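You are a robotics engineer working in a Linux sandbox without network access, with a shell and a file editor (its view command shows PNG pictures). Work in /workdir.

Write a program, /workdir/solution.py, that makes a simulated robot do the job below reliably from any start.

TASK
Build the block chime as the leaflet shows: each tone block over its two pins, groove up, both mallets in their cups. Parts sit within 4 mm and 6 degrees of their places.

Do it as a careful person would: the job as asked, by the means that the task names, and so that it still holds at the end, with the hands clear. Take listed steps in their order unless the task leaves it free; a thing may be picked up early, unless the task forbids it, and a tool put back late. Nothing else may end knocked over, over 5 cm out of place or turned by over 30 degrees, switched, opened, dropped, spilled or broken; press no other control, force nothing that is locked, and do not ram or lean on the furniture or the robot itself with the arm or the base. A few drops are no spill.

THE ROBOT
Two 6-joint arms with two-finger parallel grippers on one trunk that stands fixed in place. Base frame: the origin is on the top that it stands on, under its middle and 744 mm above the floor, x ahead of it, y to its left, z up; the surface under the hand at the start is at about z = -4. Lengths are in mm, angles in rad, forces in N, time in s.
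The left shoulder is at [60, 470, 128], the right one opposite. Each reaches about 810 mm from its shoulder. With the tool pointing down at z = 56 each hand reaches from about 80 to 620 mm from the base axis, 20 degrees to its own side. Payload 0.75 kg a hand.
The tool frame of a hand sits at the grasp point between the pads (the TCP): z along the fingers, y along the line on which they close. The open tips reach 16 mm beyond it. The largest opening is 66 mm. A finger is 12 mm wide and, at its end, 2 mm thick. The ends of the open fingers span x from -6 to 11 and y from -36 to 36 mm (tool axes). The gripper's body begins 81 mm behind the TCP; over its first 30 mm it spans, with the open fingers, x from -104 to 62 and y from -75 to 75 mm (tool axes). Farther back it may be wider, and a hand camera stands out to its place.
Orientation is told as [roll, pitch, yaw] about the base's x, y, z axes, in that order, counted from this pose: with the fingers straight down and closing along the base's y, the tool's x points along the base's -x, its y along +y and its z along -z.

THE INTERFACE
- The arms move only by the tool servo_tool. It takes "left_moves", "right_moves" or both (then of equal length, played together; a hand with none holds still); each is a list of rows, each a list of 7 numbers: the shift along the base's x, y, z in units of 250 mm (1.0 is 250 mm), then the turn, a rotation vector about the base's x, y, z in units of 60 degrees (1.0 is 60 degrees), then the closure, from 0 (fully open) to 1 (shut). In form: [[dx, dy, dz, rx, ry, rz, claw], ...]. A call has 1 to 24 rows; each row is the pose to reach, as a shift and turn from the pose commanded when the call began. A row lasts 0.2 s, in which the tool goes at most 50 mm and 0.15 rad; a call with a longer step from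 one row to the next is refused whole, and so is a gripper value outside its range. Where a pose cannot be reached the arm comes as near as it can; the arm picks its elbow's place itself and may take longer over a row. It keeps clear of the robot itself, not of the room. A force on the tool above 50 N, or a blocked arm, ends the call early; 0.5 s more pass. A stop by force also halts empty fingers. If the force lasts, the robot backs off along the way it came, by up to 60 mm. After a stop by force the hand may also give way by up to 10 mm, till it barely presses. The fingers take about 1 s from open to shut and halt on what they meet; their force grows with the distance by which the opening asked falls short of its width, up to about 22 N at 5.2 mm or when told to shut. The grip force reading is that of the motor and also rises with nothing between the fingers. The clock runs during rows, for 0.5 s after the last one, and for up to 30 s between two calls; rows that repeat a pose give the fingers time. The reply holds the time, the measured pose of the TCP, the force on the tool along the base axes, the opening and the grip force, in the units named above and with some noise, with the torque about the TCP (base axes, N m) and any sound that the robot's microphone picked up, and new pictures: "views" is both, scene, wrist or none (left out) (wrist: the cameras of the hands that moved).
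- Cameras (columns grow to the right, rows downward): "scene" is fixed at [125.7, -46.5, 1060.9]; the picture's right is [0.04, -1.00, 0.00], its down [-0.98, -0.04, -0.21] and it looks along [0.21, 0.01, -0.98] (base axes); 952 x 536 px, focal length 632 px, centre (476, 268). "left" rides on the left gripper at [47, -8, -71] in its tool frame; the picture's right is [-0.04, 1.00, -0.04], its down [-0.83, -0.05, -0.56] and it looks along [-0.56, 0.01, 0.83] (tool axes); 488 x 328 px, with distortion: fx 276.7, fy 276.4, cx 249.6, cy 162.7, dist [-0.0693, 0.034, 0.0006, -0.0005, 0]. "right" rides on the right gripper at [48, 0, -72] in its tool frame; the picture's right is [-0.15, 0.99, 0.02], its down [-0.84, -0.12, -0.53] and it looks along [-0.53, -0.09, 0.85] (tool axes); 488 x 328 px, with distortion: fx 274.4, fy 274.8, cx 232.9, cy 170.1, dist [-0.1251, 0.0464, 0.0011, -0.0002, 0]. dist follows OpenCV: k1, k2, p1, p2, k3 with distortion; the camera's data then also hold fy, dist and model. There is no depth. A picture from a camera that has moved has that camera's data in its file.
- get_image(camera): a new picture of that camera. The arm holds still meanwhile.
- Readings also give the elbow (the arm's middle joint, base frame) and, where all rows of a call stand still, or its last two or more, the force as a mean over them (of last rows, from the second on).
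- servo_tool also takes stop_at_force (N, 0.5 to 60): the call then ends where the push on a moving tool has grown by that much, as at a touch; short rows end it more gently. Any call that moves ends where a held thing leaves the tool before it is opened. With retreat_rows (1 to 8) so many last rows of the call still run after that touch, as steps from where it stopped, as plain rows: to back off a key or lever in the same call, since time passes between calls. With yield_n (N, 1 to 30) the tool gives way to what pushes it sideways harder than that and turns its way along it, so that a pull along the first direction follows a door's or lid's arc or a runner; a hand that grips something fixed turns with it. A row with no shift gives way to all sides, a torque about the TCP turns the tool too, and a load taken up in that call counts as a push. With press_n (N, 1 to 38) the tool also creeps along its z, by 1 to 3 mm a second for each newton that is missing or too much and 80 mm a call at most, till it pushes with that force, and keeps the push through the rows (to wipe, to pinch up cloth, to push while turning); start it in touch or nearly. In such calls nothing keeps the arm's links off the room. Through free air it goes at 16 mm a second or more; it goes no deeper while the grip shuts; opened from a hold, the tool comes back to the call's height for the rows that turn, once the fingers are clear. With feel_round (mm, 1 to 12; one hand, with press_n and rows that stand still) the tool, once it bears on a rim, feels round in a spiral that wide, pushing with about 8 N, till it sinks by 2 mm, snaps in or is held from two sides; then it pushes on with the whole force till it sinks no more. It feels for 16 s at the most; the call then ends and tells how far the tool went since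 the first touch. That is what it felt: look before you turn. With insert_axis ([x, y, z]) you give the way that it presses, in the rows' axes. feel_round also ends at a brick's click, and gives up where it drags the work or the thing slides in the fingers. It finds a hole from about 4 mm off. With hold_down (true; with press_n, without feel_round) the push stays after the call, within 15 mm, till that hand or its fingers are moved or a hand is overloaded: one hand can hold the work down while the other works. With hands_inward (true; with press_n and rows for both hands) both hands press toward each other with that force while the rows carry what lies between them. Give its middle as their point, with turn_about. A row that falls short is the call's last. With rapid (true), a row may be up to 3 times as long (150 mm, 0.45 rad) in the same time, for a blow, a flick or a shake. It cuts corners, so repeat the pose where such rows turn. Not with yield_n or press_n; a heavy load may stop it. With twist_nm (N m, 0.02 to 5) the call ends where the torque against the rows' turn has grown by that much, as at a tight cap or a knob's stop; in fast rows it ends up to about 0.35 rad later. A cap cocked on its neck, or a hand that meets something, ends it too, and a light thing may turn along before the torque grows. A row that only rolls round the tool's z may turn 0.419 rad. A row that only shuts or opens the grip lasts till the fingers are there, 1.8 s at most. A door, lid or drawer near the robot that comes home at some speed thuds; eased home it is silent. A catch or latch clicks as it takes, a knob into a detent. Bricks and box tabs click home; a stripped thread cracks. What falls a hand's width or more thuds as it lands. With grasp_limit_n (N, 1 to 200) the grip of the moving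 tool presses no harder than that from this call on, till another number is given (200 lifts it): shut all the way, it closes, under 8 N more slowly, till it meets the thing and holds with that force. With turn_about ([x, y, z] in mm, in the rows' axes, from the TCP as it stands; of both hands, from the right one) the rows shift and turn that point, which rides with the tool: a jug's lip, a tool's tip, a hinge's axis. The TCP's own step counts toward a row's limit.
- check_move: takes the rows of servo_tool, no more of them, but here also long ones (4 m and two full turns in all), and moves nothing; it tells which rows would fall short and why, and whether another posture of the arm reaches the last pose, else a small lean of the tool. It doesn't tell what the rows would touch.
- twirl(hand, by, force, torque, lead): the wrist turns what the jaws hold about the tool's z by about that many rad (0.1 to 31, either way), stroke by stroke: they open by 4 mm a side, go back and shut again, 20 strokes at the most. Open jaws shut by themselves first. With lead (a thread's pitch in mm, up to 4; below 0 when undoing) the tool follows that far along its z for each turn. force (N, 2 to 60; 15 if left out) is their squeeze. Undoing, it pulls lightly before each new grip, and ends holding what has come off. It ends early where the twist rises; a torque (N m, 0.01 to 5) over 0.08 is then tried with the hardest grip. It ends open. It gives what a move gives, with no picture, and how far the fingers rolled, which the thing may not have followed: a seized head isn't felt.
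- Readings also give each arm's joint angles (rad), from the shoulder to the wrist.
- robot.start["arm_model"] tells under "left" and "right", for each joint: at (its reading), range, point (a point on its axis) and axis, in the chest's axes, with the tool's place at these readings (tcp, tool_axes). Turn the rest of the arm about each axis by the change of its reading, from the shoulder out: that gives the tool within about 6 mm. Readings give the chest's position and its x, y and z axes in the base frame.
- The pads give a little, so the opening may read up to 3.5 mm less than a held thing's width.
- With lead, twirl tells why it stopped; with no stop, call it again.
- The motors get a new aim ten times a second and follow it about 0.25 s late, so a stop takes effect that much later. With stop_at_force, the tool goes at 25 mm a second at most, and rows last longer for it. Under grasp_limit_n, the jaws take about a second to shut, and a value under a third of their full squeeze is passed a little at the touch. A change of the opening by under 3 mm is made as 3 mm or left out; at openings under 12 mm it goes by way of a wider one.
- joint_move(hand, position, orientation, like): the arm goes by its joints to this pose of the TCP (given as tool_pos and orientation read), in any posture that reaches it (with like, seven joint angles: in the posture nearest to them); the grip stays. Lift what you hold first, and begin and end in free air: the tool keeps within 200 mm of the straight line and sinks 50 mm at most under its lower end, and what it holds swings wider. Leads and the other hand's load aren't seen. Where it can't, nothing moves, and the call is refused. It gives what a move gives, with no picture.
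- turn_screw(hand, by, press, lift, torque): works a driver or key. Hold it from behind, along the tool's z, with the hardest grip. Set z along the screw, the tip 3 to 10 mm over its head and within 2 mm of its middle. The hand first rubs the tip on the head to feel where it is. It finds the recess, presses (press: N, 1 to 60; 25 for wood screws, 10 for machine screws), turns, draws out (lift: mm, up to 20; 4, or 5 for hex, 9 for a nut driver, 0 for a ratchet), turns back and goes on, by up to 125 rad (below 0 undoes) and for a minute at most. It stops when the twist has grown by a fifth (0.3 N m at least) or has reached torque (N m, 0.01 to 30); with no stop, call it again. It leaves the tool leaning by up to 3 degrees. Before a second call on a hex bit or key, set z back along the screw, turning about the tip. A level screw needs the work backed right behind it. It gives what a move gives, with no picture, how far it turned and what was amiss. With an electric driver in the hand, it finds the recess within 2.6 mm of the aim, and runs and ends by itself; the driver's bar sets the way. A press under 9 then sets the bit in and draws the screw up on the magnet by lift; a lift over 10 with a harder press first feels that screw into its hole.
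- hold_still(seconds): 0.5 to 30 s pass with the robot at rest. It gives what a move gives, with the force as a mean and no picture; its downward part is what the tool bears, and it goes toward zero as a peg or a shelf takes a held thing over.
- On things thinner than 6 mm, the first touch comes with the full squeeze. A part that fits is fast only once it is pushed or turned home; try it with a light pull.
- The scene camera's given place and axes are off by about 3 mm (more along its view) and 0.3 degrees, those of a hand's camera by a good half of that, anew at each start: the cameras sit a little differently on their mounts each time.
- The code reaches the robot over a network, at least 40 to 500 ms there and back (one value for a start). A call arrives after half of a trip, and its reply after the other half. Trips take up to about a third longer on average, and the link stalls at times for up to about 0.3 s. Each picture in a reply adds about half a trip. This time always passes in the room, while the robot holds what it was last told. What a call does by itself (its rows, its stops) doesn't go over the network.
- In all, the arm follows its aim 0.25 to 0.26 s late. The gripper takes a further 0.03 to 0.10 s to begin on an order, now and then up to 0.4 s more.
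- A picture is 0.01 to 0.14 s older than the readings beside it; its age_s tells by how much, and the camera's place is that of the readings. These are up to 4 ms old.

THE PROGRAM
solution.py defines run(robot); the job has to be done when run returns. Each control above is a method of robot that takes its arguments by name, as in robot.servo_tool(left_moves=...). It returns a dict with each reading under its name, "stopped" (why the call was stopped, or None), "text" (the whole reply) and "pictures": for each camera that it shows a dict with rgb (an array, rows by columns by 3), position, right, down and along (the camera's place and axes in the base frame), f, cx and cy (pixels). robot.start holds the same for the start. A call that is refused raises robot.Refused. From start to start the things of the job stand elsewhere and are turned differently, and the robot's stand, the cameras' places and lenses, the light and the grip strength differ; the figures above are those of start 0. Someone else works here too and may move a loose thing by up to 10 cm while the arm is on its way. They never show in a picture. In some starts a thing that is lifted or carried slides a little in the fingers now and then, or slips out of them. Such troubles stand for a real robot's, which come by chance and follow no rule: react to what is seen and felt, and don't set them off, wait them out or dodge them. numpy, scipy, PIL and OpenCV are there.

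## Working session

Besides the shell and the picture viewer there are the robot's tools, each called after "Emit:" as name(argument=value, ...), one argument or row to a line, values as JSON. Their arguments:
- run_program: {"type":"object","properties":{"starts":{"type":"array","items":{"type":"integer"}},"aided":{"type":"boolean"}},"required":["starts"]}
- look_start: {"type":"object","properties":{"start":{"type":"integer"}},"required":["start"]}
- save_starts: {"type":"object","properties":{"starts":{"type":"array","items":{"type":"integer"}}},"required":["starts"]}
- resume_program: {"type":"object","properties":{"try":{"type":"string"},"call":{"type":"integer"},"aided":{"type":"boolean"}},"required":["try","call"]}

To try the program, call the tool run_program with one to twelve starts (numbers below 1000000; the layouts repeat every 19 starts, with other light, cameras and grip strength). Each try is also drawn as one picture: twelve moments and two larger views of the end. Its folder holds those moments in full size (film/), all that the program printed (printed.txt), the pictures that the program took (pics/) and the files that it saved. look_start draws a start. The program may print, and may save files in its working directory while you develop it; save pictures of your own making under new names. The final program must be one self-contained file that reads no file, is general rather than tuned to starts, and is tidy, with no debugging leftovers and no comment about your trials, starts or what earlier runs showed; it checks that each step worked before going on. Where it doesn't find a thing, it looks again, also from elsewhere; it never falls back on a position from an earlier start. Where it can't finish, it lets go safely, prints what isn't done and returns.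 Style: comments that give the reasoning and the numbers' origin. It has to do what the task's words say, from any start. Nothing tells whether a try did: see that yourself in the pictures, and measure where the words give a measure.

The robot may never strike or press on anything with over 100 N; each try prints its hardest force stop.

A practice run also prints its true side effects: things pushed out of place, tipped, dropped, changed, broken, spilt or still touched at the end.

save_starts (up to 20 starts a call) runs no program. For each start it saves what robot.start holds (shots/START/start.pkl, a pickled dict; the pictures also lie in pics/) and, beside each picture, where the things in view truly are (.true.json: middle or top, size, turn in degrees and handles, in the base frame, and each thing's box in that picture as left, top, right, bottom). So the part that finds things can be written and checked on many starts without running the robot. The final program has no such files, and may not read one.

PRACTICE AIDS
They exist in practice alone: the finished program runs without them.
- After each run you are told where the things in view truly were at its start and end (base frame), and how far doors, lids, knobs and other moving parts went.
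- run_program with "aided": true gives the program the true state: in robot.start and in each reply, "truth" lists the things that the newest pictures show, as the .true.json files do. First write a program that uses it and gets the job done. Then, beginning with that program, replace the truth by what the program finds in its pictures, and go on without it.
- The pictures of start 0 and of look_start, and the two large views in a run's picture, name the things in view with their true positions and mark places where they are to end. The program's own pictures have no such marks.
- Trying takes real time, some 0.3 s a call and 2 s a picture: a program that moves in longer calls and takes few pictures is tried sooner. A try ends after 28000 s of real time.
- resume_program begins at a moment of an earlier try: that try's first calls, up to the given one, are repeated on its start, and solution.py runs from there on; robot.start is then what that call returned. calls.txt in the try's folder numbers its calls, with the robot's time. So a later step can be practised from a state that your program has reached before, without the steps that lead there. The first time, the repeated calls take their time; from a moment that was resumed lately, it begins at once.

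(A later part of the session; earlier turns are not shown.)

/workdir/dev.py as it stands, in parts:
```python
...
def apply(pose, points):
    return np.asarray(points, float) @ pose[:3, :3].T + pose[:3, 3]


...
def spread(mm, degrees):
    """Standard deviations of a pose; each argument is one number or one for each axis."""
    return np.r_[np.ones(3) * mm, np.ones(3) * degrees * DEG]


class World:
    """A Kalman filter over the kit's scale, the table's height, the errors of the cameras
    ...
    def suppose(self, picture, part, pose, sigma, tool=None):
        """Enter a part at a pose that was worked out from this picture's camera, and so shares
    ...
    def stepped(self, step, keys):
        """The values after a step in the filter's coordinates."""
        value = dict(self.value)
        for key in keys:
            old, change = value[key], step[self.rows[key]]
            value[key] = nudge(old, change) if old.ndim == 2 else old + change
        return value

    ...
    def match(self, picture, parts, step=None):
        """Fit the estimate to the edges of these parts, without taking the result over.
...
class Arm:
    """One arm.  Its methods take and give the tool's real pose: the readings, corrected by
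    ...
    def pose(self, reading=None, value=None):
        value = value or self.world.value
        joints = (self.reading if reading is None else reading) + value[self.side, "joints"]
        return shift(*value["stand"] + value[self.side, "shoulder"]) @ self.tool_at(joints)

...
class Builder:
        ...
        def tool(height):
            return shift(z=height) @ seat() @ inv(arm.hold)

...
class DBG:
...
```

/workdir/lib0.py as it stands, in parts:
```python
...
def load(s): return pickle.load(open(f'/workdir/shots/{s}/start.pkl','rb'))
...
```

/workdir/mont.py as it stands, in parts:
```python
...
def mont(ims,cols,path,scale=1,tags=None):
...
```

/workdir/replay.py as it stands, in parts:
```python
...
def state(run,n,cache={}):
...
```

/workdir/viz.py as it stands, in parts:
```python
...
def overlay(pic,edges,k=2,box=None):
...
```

View /workdir/v/m1.png

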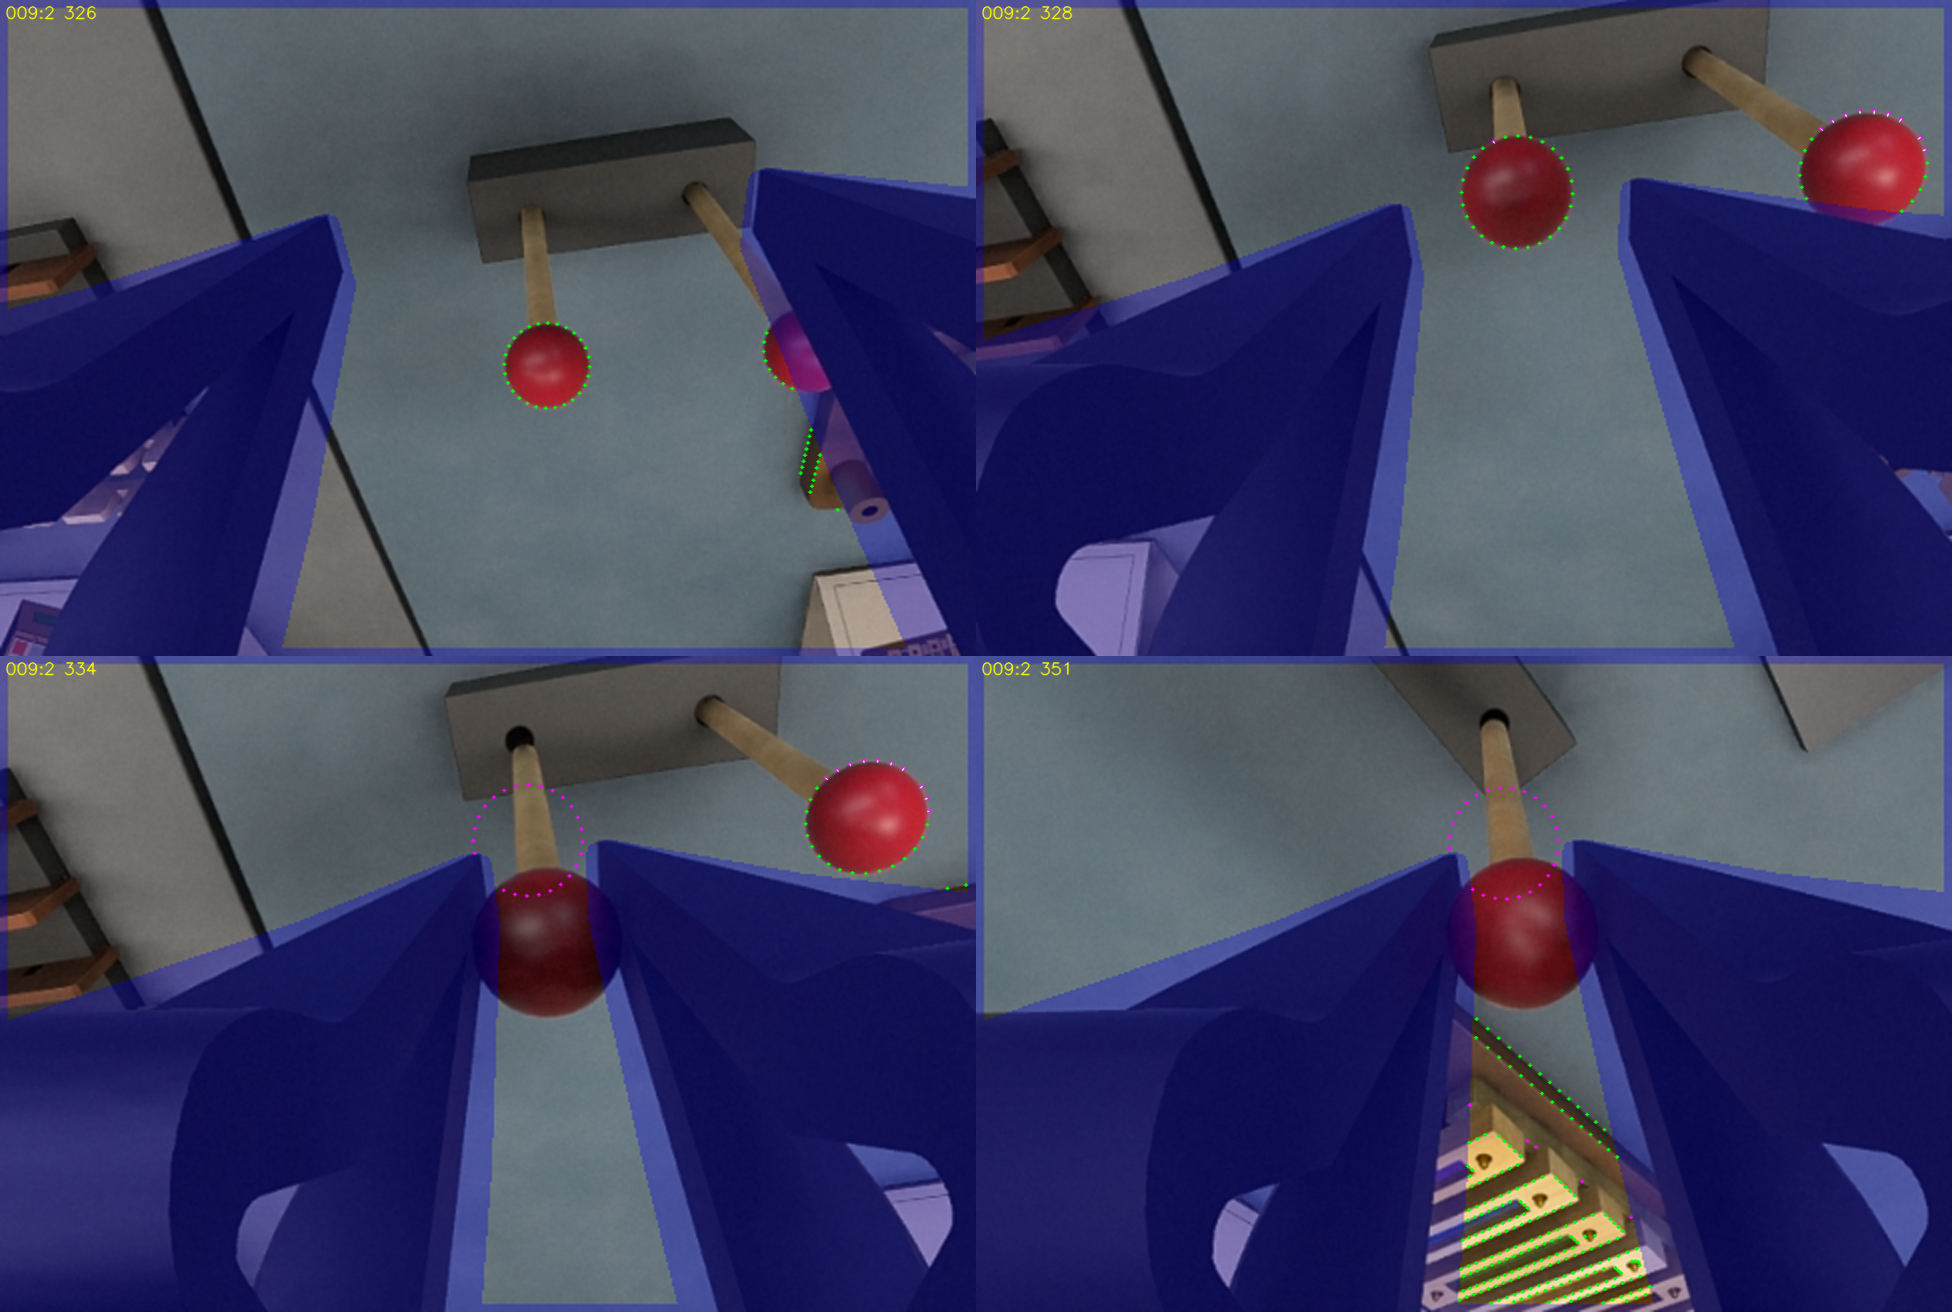

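```bash
cd /workdir && export OMP_NUM_THREADS=1 && cat > t1.py <<'E'
import pickle,numpy as np,dev,glob
np.set_printoptions(precision=1,suppress=True,linewidth=220)
moves=pickle.load(open('runs/009_start2/rec.pkl','rb'))[2]
print(len(moves))
for side,t,before,at,sag,h,r,n in moves:
    if n>255 or n<40:
        cmd=at+sag+dev.PLAY*h
        print(n,side[0],'T' if t else ' ','q',np.round(r[1:5],2),'h',''.join('+' if x>0 else '-' for x in h),'moved',((r-before)*1e3).clip(-99,99).round().astype(int),'lag',(cmd-r)*1e3)
E
python t1.py
```

```text
235
1 r   q [ 0.   1.4 -0.   1.7] h --+--- moved [-99  99 -22   2 -99 -99] lag [  0.8 -12.1   2.4   0.1  -2.3   2.5]
2 l   q [-0.1  1.5 -0.   1.7] h +---++ moved [ 99 -99 -32  -2  99  99] lag [  7.7 -14.7  -1.7   0.2   3.4  10. ]
5 r   q [0.2 1.4 0.  1.6] h +-+--+ moved [ 99  99 -12   3 -99  66] lag [  5.9 -15.9   5.9  -2.9  -6.8   5.1]
7 r   q [-0.   1.8  0.1  1.1] h --++-+ moved [  4 -99  99  99 -99  99] lag [ -7.6 -12.4   1.2  16.2  -5.6 -11.4]
9 r   q [-0.2  2.   0.   1. ] h --+--- moved [-11 -99  99 -99 -99 -99] lag [-0.9 -5.7 -2.9 -1.7  0.5  0.2]
11 r   q [-0.   1.8 -0.1  1.1] h ++--+- moved [  4  99 -99 -99  99 -99] lag [  4.2   4.  -11.4 -12.9  -0.8   5.8]
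15 r   q [-0.2  2.   0.   1.2] h ++++-+ moved [ 99 -99  99  99  99  99] lag [-3.2 14.4 -4.  -2.  -4.  -3.4]
17 r   q [0.2 2.1 0.  0.9] h -+-+-- moved [ -9  99   9   2 -99 -13] lag [ -4.    7.2 -13.3  -1.6   2.4  -4.7]
19 r   q [0.2 2.1 0.  0.9] h -+++-- moved [ -1  28  19   3 -42  -3] lag [-3.8  6.9 -1.5 -1.9  2.4 -5.1]
20 r T q [0.2 2.1 0.  0.8] h -+++-- moved [  0  31  17   0 -48  -1] lag [-3.4  7.2 -2.  -2.   2.9 -5. ]
21 r T q [0.2 2.1 0.  0.8] h -+++-- moved [  0  18   8   0 -26   0] lag [-3.7  7.5 -2.  -2.1  2.5 -5.2]
23 r   q [0.2 2.1 0.  0.9] h ---++- moved [ -6 -73 -31  -1  99  -6] lag [  2.9  -4.3 -12.6  -1.1  -0.2   1.5]
26 r   q [0.5 1.5 0.  1.2] h -+-++- moved [-99  99 -99   4  99 -99] lag [  7.4   8.5 -14.5  -4.7  -1.1   5.9]
28 r   q [0.7 1.3 0.  1.2] h +++--+ moved [ 99  99 -99  -3 -26  99] lag [ 3.9  0.2 -3.  -9.6  0.4  4. ]
30 r   q [0.7 1.3 0.  1.2] h -++--- moved [ -1   7  10   0 -13  -3] lag [-2.4  0.8 -1.7 -9.8 -5.7  2.1]
31 r   q [0.7 1.3 0.  1.1] h --+--- moved [ -5  -3   8  -1 -11 -10] lag [ -0.9 -24.1  -8.9  -8.7   2.5  11.7]
32 r   q [0.7 1.3 0.  1.2] h ---+++ moved [-2  0 -9  6 15  7] lag [  1.4 -23.7 -16.6  -9.1   0.4  14.1]
33 r   q [0.7 1.3 0.  1.1] h +-+--+ moved [  0   0   3  -4 -15  -1] lag [  5.5 -23.8  -5.7 -14.    1.9  16.4]
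34 r   q [ 0.7  1.3 -0.   1.2] h +-+-++ moved [ 1  0  2 -4 16 14] lag [  6.  -23.3  -7.7 -10.9  -1.4   4.8]
35 r   q [0.7 1.3 0.  1.1] h +--+-- moved [  1  -1  -3   6 -17 -13] lag [  5.6 -22.  -18.4  -9.7   0.7   7.1]
37 r   q [0.7 1.3 0.  1.2] h -+--++ moved [ 0  1 -5 -4 12 -1] lag [  1.8   5.4 -15.1 -12.3   4.2  12.5]
38 r   q [0.7 1.3 0.  1.2] h -+++-+ moved [-1  8  0  5 -3  4] lag [  1.5  -1.6  -1.1 -10.8  -2.5  11.1]
39 r   q [ 0.7  1.3 -0.   1.2] h --+--+ moved [-1 -2  1 -7  0  0] lag [  2.1 -29.9  -0.3 -10.9  -2.3  11. ]
258 l   q [ 0.4  1.1 -0.   1.6] h --+--- moved [-99  99 -99  -2 -98 -95] lag [ -0.3 -22.8   2.7   2.1   0.4  -2.5]
260 l   q [0.2 1.5 0.1 1.1] h +-++-+ moved [ 22 -99  99  99 -99  99] lag [ -9.4 -19.    7.4  22.5 -10.2 -17.2]
262 l   q [ 0.1  1.8 -0.   0.9] h --+--- moved [-10 -99  99 -99 -99 -99] lag [ -5.7 -12.1   7.   -3.1  -4.5  -7. ]
264 l   q [ 0.2  1.5 -0.2  1.2] h ++--+- moved [ -6  99 -99 -99  99 -99] lag [  6.7   1.6  -0.8 -19.2 -10.6  18.3]
266 l   q [ 0.6  1.2 -0.   1.4] h -+-+++ moved [-80  99 -99  99  99  68] lag [  6.6   4.5 -12.4 -12.7  -1.3  11.5]
268 l   q [ 0.8  1.2 -0.   1.2] h ++---+ moved [ 99  99  -4  -6 -99  94] lag [ -0.7   3.8  -9.  -15.3  -4.3   7. ]
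270 l   q [ 0.8  1.2 -0.   1.2] h -++--- moved [ -7  17  15   1 -23  -4] lag [ -1.5   1.1   3.9 -15.8  -8.4   6.1]
271 l T q [ 0.8  1.2 -0.   1.2] h -++--+ moved [ -4  10  19  -1 -34  -2] lag [  1.3   7.    0.7 -15.4  -8.8  12.3]
272 l T q [ 0.8  1.2 -0.   1.2] h +++--+ moved [  0  13   4   0 -18   1] lag [  3.3   3.9   3.6 -15.2  -8.7  11.2]
274 l   q [ 0.8  1.2 -0.   1.2] h +--+++ moved [ -1 -34 -41   4  86   0] lag [  4.1 -28.6  -9.2 -12.9  -3.6  10. ]
276 l   q [ 0.8  1.  -0.1  1.3] h -++--+ moved [-99  67 -99 -30  71 -99] lag [  2.8   7.7 -12.6 -16.7   3.4   6.6]
278 l   q [ 0.8  1.  -0.   1.3] h -+++-- moved [ -9  21   4  26 -22 -13] lag [  3.   -0.6   2.2 -10.7  -9.6   3.6]
279 l T q [ 0.9  1.1 -0.   1.3] h ++++-- moved [  0   4  20   3 -25  -6] lag [  5.9   2.1   1.4 -12.5 -13.4   8.9]
280 l T q [ 0.9  1.1 -0.   1.2] h +++--+ moved [  1   8  13   0 -20  -2] lag [  5.3   4.   -1.7 -17.6 -13.   13.8]
281 l T q [ 0.9  1.1 -0.   1.2] h +++--+ moved [ -1   9   7   1 -19  -1] lag [  6.    4.6  -0.7 -18.7 -12.1  14.5]
283 l   q [ 0.8  1.  -0.   1.4] h +--++- moved [  2 -49 -85   2  99  -1] lag [  3.1 -30.7  -0.6 -12.7 -12.7   3.8]
284 l   q [ 0.7  1.  -0.   1.5] h ----+- moved [-98 -99 -32  -5  99 -92] lag [  3.5 -25.6  -8.3 -16.4 -10.8   7.7]
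286 l   q [ 0.8  0.9 -0.   1.4] h ++---+ moved [ 99  76 -54   0 -30  99] lag [  3.4   2.7 -19.1 -17.6  -3.2  12.6]
289 l   q [-0.1  1.5 -0.1  1.7] h +-+-++ moved [ 99 -99  99 -14  99  99] lag [  0.8 -13.2  12.6  -0.4   0.3   4.3]
292 r   q [ 0.6  1.1 -0.   1.4] h ++++-+ moved [ 99  99 -99 -21 -99  99] lag [ -4.6 -15.6  16.7   8.9 -10.7  -7.3]
294 r   q [ 0.7  1.3 -0.   1.2] h -+++-- moved [-99  99  99   6 -99 -99] lag [-4.5 -8.4  4.4  8.9 -6.6 -4.3]
296 r   q [ 0.7  1.3 -0.   1.1] h -+++-+ moved [  0   4  13   0 -34   7] lag [-5.  -4.6  2.7 13.4 -2.8 -8.1]
297 r T q [ 0.7  1.3 -0.   1.1] h -+++-- moved [  0  15  16   2 -30  -1] lag [ -5.2  -0.5  -1.3  15.3  -3.5 -14.4]
298 r T q [ 0.8  1.3 -0.   1.1] h -+++-- moved [  0  11   5   0 -16   0] lag [ -5.   -0.8   1.   15.3  -5.5 -14.2]
300 r   q [0.7 1.3 0.  1.2] h ---++- moved [ -1 -46 -32   7  79  -6] lag [ -4.3 -24.7 -16.1   8.5   1.6  -8.8]
302 r   q [0.2 1.7 0.  1.2] h --++-- moved [-99 -99  99  -3  40 -99] lag [ -5.4 -11.3  -1.2   3.8  -6.8  -5.9]
304 r   q [ 0.4  1.7 -0.   1.1] h -+---- moved [-62  99 -77  -6 -99 -61] lag [ -7.    9.9 -23.   -3.8   4.2  -3.9]
306 r   q [ 0.4  1.7 -0.   1.1] h -++--+ moved [  1  17   8 -13 -22  13] lag [ -8.5   8.4  -7.1   5.8  -0.3 -11. ]
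307 r   q [ 0.4  1.7 -0.   1.1] h --++-- moved [ -2  -2   1  11  -5 -11] lag [ -8.1 -17.1  -7.5   5.8   4.   -9.4]
308 r   q [ 0.4  1.7 -0.   1.1] h --+-++ moved [-2 -1  0 -1 11 -1] lag [ -6.7 -16.4  -7.7  -0.3   3.3  -3.9]
309 r   q [ 0.4  1.7 -0.   1.1] h +++--+ moved [ 0  0  1 -4 -7  0] lag [-3.   9.8 -8.7  2.4 -2.7 -1.3]
310 r   q [ 0.4  1.7 -0.   1.1] h ++-+-+ moved [ 0  6 -6  5 -2  4] lag [ -2.3   4.3 -15.2   4.2  -0.7  -3. ]
311 r   q [ 0.4  1.7 -0.   1.1] h +-+-++ moved [ 0 -5  2 -3  0  3] lag [ -1.1 -20.9  -1.5   0.6   8.7  -6.7]
313 r   q [ 0.4  1.7 -0.   1.1] h +-+++- moved [ 0 -4  3  1  4 -3] lag [ -0.5 -18.4  -1.1   5.8   4.9  -8.5]
315 r T q [ 0.4  1.7 -0.   1.1] h ++++-- moved [  0  12  24   2 -39  -6] lag [-0.8 10.2 -7.4  5.1  4.1 -4.6]
317 r T q [ 0.4  1.7 -0.   1. ] h +++--+ moved [  1  11  12  -3 -23   5] lag [-0.8  9.2 -6.6  1.3  2.5 -3.8]
318 r T q [ 0.4  1.7 -0.   1. ] h +++--+ moved [ -1   9  13   0 -22   0] lag [-0.2 12.6 -9.6  1.3  2.1 -3.2]
320 r   q [ 0.3  1.6 -0.   1.1] h ---++- moved [ -1 -72 -68   7  99 -12] lag [ -3.6 -15.5 -18.4   4.4   9.2  -2.7]
321 r   q [ 0.1  1.7 -0.   1.3] h +-++++ moved [ 66 -99  26   1  99  66] lag [ -0.4 -14.   -7.6   2.4  12.8   3.2]
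323 r   q [ 0.3  1.5 -0.   1.3] h -+-+-- moved [-81  99 -99  -1 -16 -73] lag [ -0.7   2.3 -12.3   3.2  -2.3  -2.6]
325 r   q [-0.5  2.2  0.   1.5] h -+++-- moved [-99 -99  99  25  99 -99] lag [  6.7  10.    9.3  -8.1 -11.3  11.5]
327 r   q [-0.3  2.1 -0.   1.4] h ++---+ moved [ 65  99 -78 -14 -99  72] lag [  5.2  10.9  -4.1  -5.  -13.5   6.6]
329 r   q [-0.3  2.1  0.   1.3] h -+++-- moved [ -1  13  37   6 -52  -2] lag [  1.2  13.4   8.6  -2.1 -15.    1.6]
330 r T q [-0.3  2.2  0.   1.2] h -+++-- moved [ -3  14  42   0 -53  -5] lag [  3.   15.9   3.   -2.4 -13.9   4.9]
331 r T q [-0.3  2.2  0.   1.2] h ++++-+ moved [  1  11  14   1 -23   0] lag [  4.8  13.6   7.6  -3.3 -18.3   7.6]
333 r   q [-0.3  2.1  0.   1.4] h +--+++ moved [  5 -49 -97   1  99   5] lag [-2.   1.  -4.4 -3.4 -9.6  0.4]
336 r   q [-0.4  2.   0.   1.5] h +--+++ moved [  0 -21 -99   0  99   1] lag [-0.3  3.  -5.5 -3.6 -7.2  1.6]
337 r   q [-0.3  2.1  0.   1.4] h ++++-- moved [ 99  62  99   3 -99 -99] lag [ 5.4  2.1  6.8 -7.4 -8.7  5.8]
339 r   q [-0.3  2.1  0.   1.3] h +-+--+ moved [ -1 -25  27  -6 -31   1] lag [ 9.5 -3.6  2.3 -9.6 -3.7 12.2]
341 r   q [-0.3  2.1  0.   1.3] h ++++-+ moved [  1  35  32   1 -43   1] lag [11.9  5.6  1.1 -4.2 -1.9 14.6]
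342 r   q [-0.3  2.1  0.   1.3] h +--+++ moved [ -1 -23  -1   8   6  -1] lag [ 16.   -7.3 -11.3 -11.6   2.8  18.7]
343 r   q [-0.3  2.1 -0.   1.3] h ++---+ moved [ 3 24 -2 -9 -3 -1] lag [ 17.    1.2  -9.8 -12.1  -3.4  23.2]
344 r   q [-0.3  2.1  0.   1.3] h +-++++ moved [  6 -25  -1   0   8  15] lag [ 12.8 -10.    3.9  -5.9  -2.3  12.6]
345 r   q [-0.3  2.1  0.   1.3] h -+++-- moved [ 0 19  3  1 -9 -8] lag [ 8.1  4.6  2.1 -5.8 -5.7 10.9]
346 r   q [-0.3  2.1  0.   1.3] h ---++- moved [ -3 -25   0   1   5  -6] lag [  9.2  -2.  -10.6  -6.8  -0.8  15.6]
347 r T q [-0.3  2.2  0.   1.2] h -++--+ moved [ -3  37  34  -3 -49   4] lag [ 12.   13.2   2.2  -9.3 -11.1  17.7]
348 r T q [-0.3  2.2  0.   1.2] h ++++-+ moved [  1  14  16   7 -26  -1] lag [ 13.3   8.6   4.7 -11.  -12.7  18.8]
350 r   q [-0.3  2.1  0.   1.4] h +---++ moved [  3 -54 -92  -4  99   5] lag [ 11.    0.4  -9.5 -12.4  -9.6  14.9]
353 r   q [-0.3  2.  -0.   1.5] h +---++ moved [  3 -13 -99  -3  99   6] lag [  8.   -5.3 -11.8  -8.9  -0.1  10.2]
355 r   q [ 0.   1.4 -0.   1.7] h -+---+ moved [-99  99 -99  -2  99  99] lag [  4.2   4.5 -19.   -4.5   4.7  11.7]
357 r   q [-0.2  1.8 -0.   1.5] h +++--+ moved [ 99 -99  99   0 -99  74] lag [-2.7  7.5 -1.7 -1.  -0.1 -2.2]
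359 r   q [-0.2  1.8  0.   1.5] h --++-- moved [ -5 -17   2   3   0 -11] lag [-6.8 -3.8 -0.5  3.3 -1.3 -4.3]
361 r   q [0.2 1.4 0.  1.5] h ++++-- moved [ 99  99 -99   3   4  -9] lag [ 3.8  6.7 -6.4  0.2  5.5  4.1]
363 r   q [0.7 0.7 0.  1.7] h -+-+++ moved [-99  99 -99  -1  99  12] lag [ -2.8   9.2 -33.4  -0.6  20.7   0.4]
365 r   q [-0.1  1.7  0.   1.5] h +-++-+ moved [ 99 -99  99   0 -99  -1] lag [ 1.2 -8.1  5.6 -1.2 -7.  -2.8]
367 r   q [-0.1  1.8  0.   1.5] h -+++-+ moved [-99 -99  99  -1  -3 -10] lag [-0.2  8.6 -0.5 -0.1 -3.7  3.3]
369 r   q [0.3 1.2 0.  1.6] h -+-+++ moved [-99  99 -99   3  40   1] lag [  3.4  10.3 -27.3  -2.5  14.    7.4]
371 r   q [-0.6  2.   0.   1.7] h +-++++ moved [ 99 -99  99   0  99  -8] lag [13.9  3.7  6.9 -2.7 -6.4 14.5]
373 r   q [-0.3  1.9  0.   1.5] h -+++-+ moved [-99  99 -99  -4 -99  19] lag [ 0.6  0.9  6.9 -0.2 -7.2  4.1]
375 r   q [-0.6  2.2  0.   1.5] h --++-- moved [-99 -99  99   0 -78 -99] lag [  2.6 -11.4  16.6   0.9  -7.3   3.3]
377 r   q [-0.3  2.1  0.   1.4] h ++-+-+ moved [ 45  99 -58   4 -99  44] lag [  6.2  10.8 -12.6  -2.1  -2.3   8.6]
379 r   q [-0.3  2.2 -0.   1.3] h +++--+ moved [ 11  13  19  -7 -36  13] lag [-4.   8.4  5.6 -1.8 -9.3 -2.5]
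380 r T q [-0.3  2.2  0.   1.2] h -+++-- moved [-11  14  37   8 -56 -15] lag [-2.2  6.3  5.9 -1.3 -7.6  2.5]
381 r T q [-0.3  2.2  0.   1.2] h +++--+ moved [  0  10  19   0 -27   2] lag [-0.3  5.3  5.1 -6.2 -7.8  3.2]
383 r   q [-0.4  2.1  0.   1.4] h +---++ moved [-12 -54 -98  -4  99 -12] lag [12.9 -2.1 -4.6 -2.3 -4.4 16.9]
386 r   q [-0.4  2.   0.   1.5] h +---++ moved [  1 -16 -99   0  99   0] lag [ 9.  -4.1 -1.3 -2.8 -3.6 11.5]
387 r   q [0.  1.4 0.  1.7] h -+--++ moved [-99  99 -99   0  99  90] lag [-1.   2.1 -1.6 -2.2 -6.1  4.4]
```

```bash
cd /workdir && export OMP_NUM_THREADS=1 && cat > t_play.py <<'E'
import pickle,numpy as np,dev,glob,sys
np.set_printoptions(precision=2,suppress=True,linewidth=220)
D=[[] for _ in range(6)];N=[]
for f in sorted(sum([glob.glob('runs/%s*/rec.pkl'%a) for a in sys.argv[1:]],[])):
    rec=pickle.load(open(f,'rb'));moves=rec[2]
    class R: start=rec[0]
    arm=dev.Arm(R,'right',dev.World());up,fo,ha=arm.links
    for a,b in zip(moves,moves[1:]):
        if a[0]!=b[0] or abs(a[6]-b[6]).max()>0.12 or b[1] or a[1]: continue
        lag=lambda m:(m[8] if len(m)>8 else m[3]+m[4]+np.array([1.2, 13.0, 6.0, 2.5, 4.0, 1.5])*1e-3*m[5])-m[6]
        q=b[6];reach=up*np.sin(q[1])+fo*np.sin(q[1]+q[2])
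        for j in range(6):
            if a[5][j]!=b[5][j] and all((m[6]-m[2])[j]*m[5][j]>1.5e-3 for m in (a,b)):
                D[j].append((reach,q[1],(lag(b)-lag(a))[j]*b[5][j]/2*1e3))
print(arm.links)
for j in range(6):
    d=np.array(D[j]);A=np.c_[np.ones(len(d)),d[:,0]/500];c=np.linalg.lstsq(A,d[:,2],rcond=None)[0]
    print(j,len(d),'mean',d[:,2].mean().round(2),'sd',d[:,2].std().round(2),'fit',c,'res',(A@c-d[:,2]).std().round(2))
d=np.array(D[1]);d=d[np.argsort(d[:,0])]
for k in np.array_split(d,8): print(k.mean(0),k[:,2].std().round(1))
E
python t_play.py 008 009
```

```text
(np.float64(305.9271481905455), np.float64(299.9803493564204), np.float64(199.7168746000197))
0 6 mean 0.83 sd 0.71 fit [ 2.47 -1.82] res 0.61
1 25 mean 10.12 sd 3.51 fit [-0.86 15.27] res 1.3
2 26 mean 5.78 sd 2.12 fit [ 8.79 -3.53] res 2.04
3 27 mean 1.39 sd 0.9 fit [-0.14  1.92] res 0.82
4 27 mean 1.22 sd 1.87 fit [ 3.12 -2.34] res 1.8
5 25 mean 0.37 sd 1.45 fit [ 1.03 -0.8 ] res 1.45
[193.03  -0.33   4.56] 1.5
[198.13  -0.3    5.4 ] 1.4
[385.58   0.39  11.89] 1.1
[398.06   0.43  11.94] 1.6
[400.26   0.46  11.23] 0.9
[419.69   0.5   11.39] 0.9
[447.65   0.6   12.8 ] 0.3
[487.16   0.73  13.57] 0.8
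```

```bash
cd /workdir && ls runs/009_start2 && sed -n '1,6p;320,336p' runs/009_start2/calls.txt | cut -c1-160; cat viz.py mont.py | head -60
```

```text
calls.txt
film
film.png
log.txt
pics
printed.txt
rec.pkl
solution.py
1 4.2 s servo_tool
2 6.0 s servo_tool
3 6.1 s get_image
4 25.2 s servo_tool
5 26.4 s servo_tool
6 26.5 s get_image
320 436.5 s servo_tool
321 438.4 s servo_tool
322 438.5 s get_image
323 440.2 s servo_tool
324 440.4 s get_image
325 445.8 s servo_tool
326 445.9 s get_image
327 447.4 s servo_tool
328 447.5 s get_image
329 448.6 s servo_tool
330 449.6 s servo_tool
331 450.6 s servo_tool
332 452.0 s servo_tool
333 453.2 s servo_tool
334 453.3 s get_image
335 456.5 s servo_tool
336 458.1 s servo_tool
import numpy as np,cv2
def overlay(pic,edges,k=2,box=None):
    rgb=pic.rgb.copy();rgb[pic.clear==0]=rgb[pic.clear==0]*.7+(0,0,70)
    x0,y0,x1,y1=box or (0,0,rgb.shape[1],rgb.shape[0]);x0=max(x0,0);y0=max(y0,0)
    im=cv2.resize(rgb[y0:y1,x0:x1].astype(np.uint8),None,fx=k,fy=k,interpolation=cv2.INTER_CUBIC)
    if edges is None: return im
    px,e,found,ag=edges[:4]
    f=lambda p:tuple((((p-(x0,y0)+.5)*k-.5)*16).astype(int).tolist())
    for p,q,fo,a in zip(px,e,found,ag):
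        cv2.circle(im,f(p),20,(0,255,0) if a else (255,0,255),-1,cv2.LINE_AA,4)
        if fo and not a: cv2.line(im,f(p),f(q),(255,255,255),1,cv2.LINE_AA,4)
    return im
import sys,pickle,numpy as np,cv2
from PIL import Image
def mont(ims,cols,path,scale=1,tags=None):
    o=[]
    for i,im in enumerate(ims):
        im=cv2.resize(np.ascontiguousarray(im),None,fx=scale,fy=scale,interpolation=cv2.INTER_CUBIC if scale>1 else cv2.INTER_AREA)
        if tags: cv2.putText(im,str(tags[i]),(5,18),0,0.55,(255,255,0),1,cv2.LINE_AA)
        o.append(im)
    H=max(i.shape[0] for i in o);W=max(i.shape[1] for i in o)
    o=[np.pad(i,((0,H-i.shape[0]),(0,W-i.shape[1]),(0,0))) for i in o]
    while len(o)%cols:o.append(o[0]*0)
    Image.fromarray(np.vstack([np.hstack(o[i:i+cols]) for i in range(0,len(o),cols)])).save(path)
```

```bash
cd /workdir && export OMP_NUM_THREADS=1 && cat > t1.py <<'E'
import numpy as np,dev,replay
from dev import *
from viz import overlay;from mont import mont
np.set_printoptions(precision=2,suppress=True,linewidth=220)
ims=[]
for n in (334,351,384):
    b,pic=replay.state('009:2',n);w=b.world;arm=b.arms[0];part=arm.part;tool=arm.pose()
    w.suppose(pic,part,tool@arm.hold,spread((3,1,3),2),tool)
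    step,cov,s=w.match(pic,[part]);v=w.stepped(step,w.rows)
    px,e,found,ag,owner,local,miss,nrm=DBG.edges
    hold=inv(tool)@v[part];print(n,hold[:3,3],apply(hold,part.feet*w.scale))
    st=local[:,2]<-12
    for l,m,nn,p,f in zip(local[st],miss[st],nrm[st],px[st],found[st]):
        if f and (int(l[2])%4==0 or l[2]<-125): print('  ',l,'miss*n',m*nn,p)
    c=px[st][-1].astype(int)
    ims+=[overlay(pic,None,8,(c[0]-25,c[1]-20,c[0]+25,c[1]+30)),overlay(pic,DBG.edges,8,(c[0]-25,c[1]-20,c[0]+25,c[1]+30))]
mont(ims[::2]+ims[1::2],3,'v/m1.png')
E
python t1.py
```

```text
334 [-0.43 -0.21  3.68] [[  2.63  -1.65 122.22]]
   [  -0.35    3.48 -120.24] miss*n [ 0.93 -0.17] [265.71  40.73]
   [ -0.35   3.48 -60.16] miss*n [ 1.4  -0.26] [271.72  72.75]
   [ -0.35   3.48 -32.85] miss*n [ 1.77 -0.32] [276.12  96.45]
   [  -0.16   -3.5  -120.24] miss*n [-2.53  0.16] [254.62  42.37]
   [ -0.16  -3.5  -60.16] miss*n [ 0.02 -0.  ] [256.64  74.85]
   [ -0.16  -3.5  -32.85] miss*n [-0.51  0.03] [258.11  98.85]
   [  -2.69    2.24 -125.7 ] miss*n [-0.04  0.06] [263.02  35.13]
   [  -3.31    1.15 -125.7 ] miss*n [-0.02  0.09] [261.22  34.34]
   [  -3.5    -0.09 -125.7 ] miss*n [0.01 0.06] [259.25  34.27]
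   [  -3.24   -1.32 -125.7 ] miss*n [-0.07 -0.12] [257.36  34.92]
   [  -2.57   -2.38 -125.7 ] miss*n [-0.47 -0.4 ] [255.82  36.2 ]
351 [ 1.13 -0.24  3.41] [[  7.37  -2.93 121.81]]
   [ -3.2    1.41 -76.54] miss*n [ 1.56 -0.32] [267.38  54.72]
   [ -3.2    1.41 -60.16] miss*n [ 1.45 -0.29] [269.67  65.89]
   [ -3.2    1.41 -32.85] miss*n [ 1.7  -0.34] [274.66  90.33]
   [   2.97   -1.85 -120.24] miss*n [-0.37  0.03] [251.64  34.75]
   [  2.97  -1.85 -92.93] miss*n [-0.02  0.  ] [252.71  47.49]
   [  2.97  -1.85 -76.54] miss*n [-0.01  0.  ] [253.49  56.96]
   [  2.97  -1.85 -60.16] miss*n [-0.09  0.01] [254.43  68.3 ]
   [  2.97  -1.85 -32.85] miss*n [-0.52  0.04] [256.45  93.09]
   [  -3.27   -1.25 -125.7 ] miss*n [ 0.87 -1.32] [260.03  27.17]
   [  -2.62   -2.32 -125.7 ] miss*n [ 0.19 -0.88] [258.18  26.41]
   [  -1.63   -3.1  -125.7 ] miss*n [-0.06 -0.33] [256.18  26.37]
   [  -0.44   -3.47 -125.7 ] miss*n [0.07 0.12] [254.28  27.07]
   [   0.81   -3.4  -125.7 ] miss*n [0.18 0.14] [252.74  28.4 ]
384 [ 0.21 -0.26  3.4 ] [[ -2.59  -4.94 121.89]]
   [  -0.57    3.45 -120.24] miss*n [ 1.37 -0.36] [261.03  49.53]
   [ -0.57   3.45 -32.85] miss*n [-2.48  0.65] [273.67  98.5 ]
   [   0.02   -3.5  -120.24] miss*n [-1.85  0.22] [250.22  51.85]
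   [  0.02  -3.5  -32.85] miss*n [-2.73  0.32] [255.93 102.05]
   [  -2.82    2.08 -125.7 ] miss*n [ 0.01 -0.02] [258.09  44.45]
   [  -3.37    0.95 -125.7 ] miss*n [-0.03  0.2 ] [256.26  43.8 ]
   [  -3.49   -0.3  -125.7 ] miss*n [0.04 0.19] [254.32  43.85]
   [  -3.16   -1.51 -125.7 ] miss*n [-0.02 -0.03] [252.51  44.61]
   [  -2.43   -2.52 -125.7 ] miss*n [-0.31 -0.23] [251.07  45.97]
```

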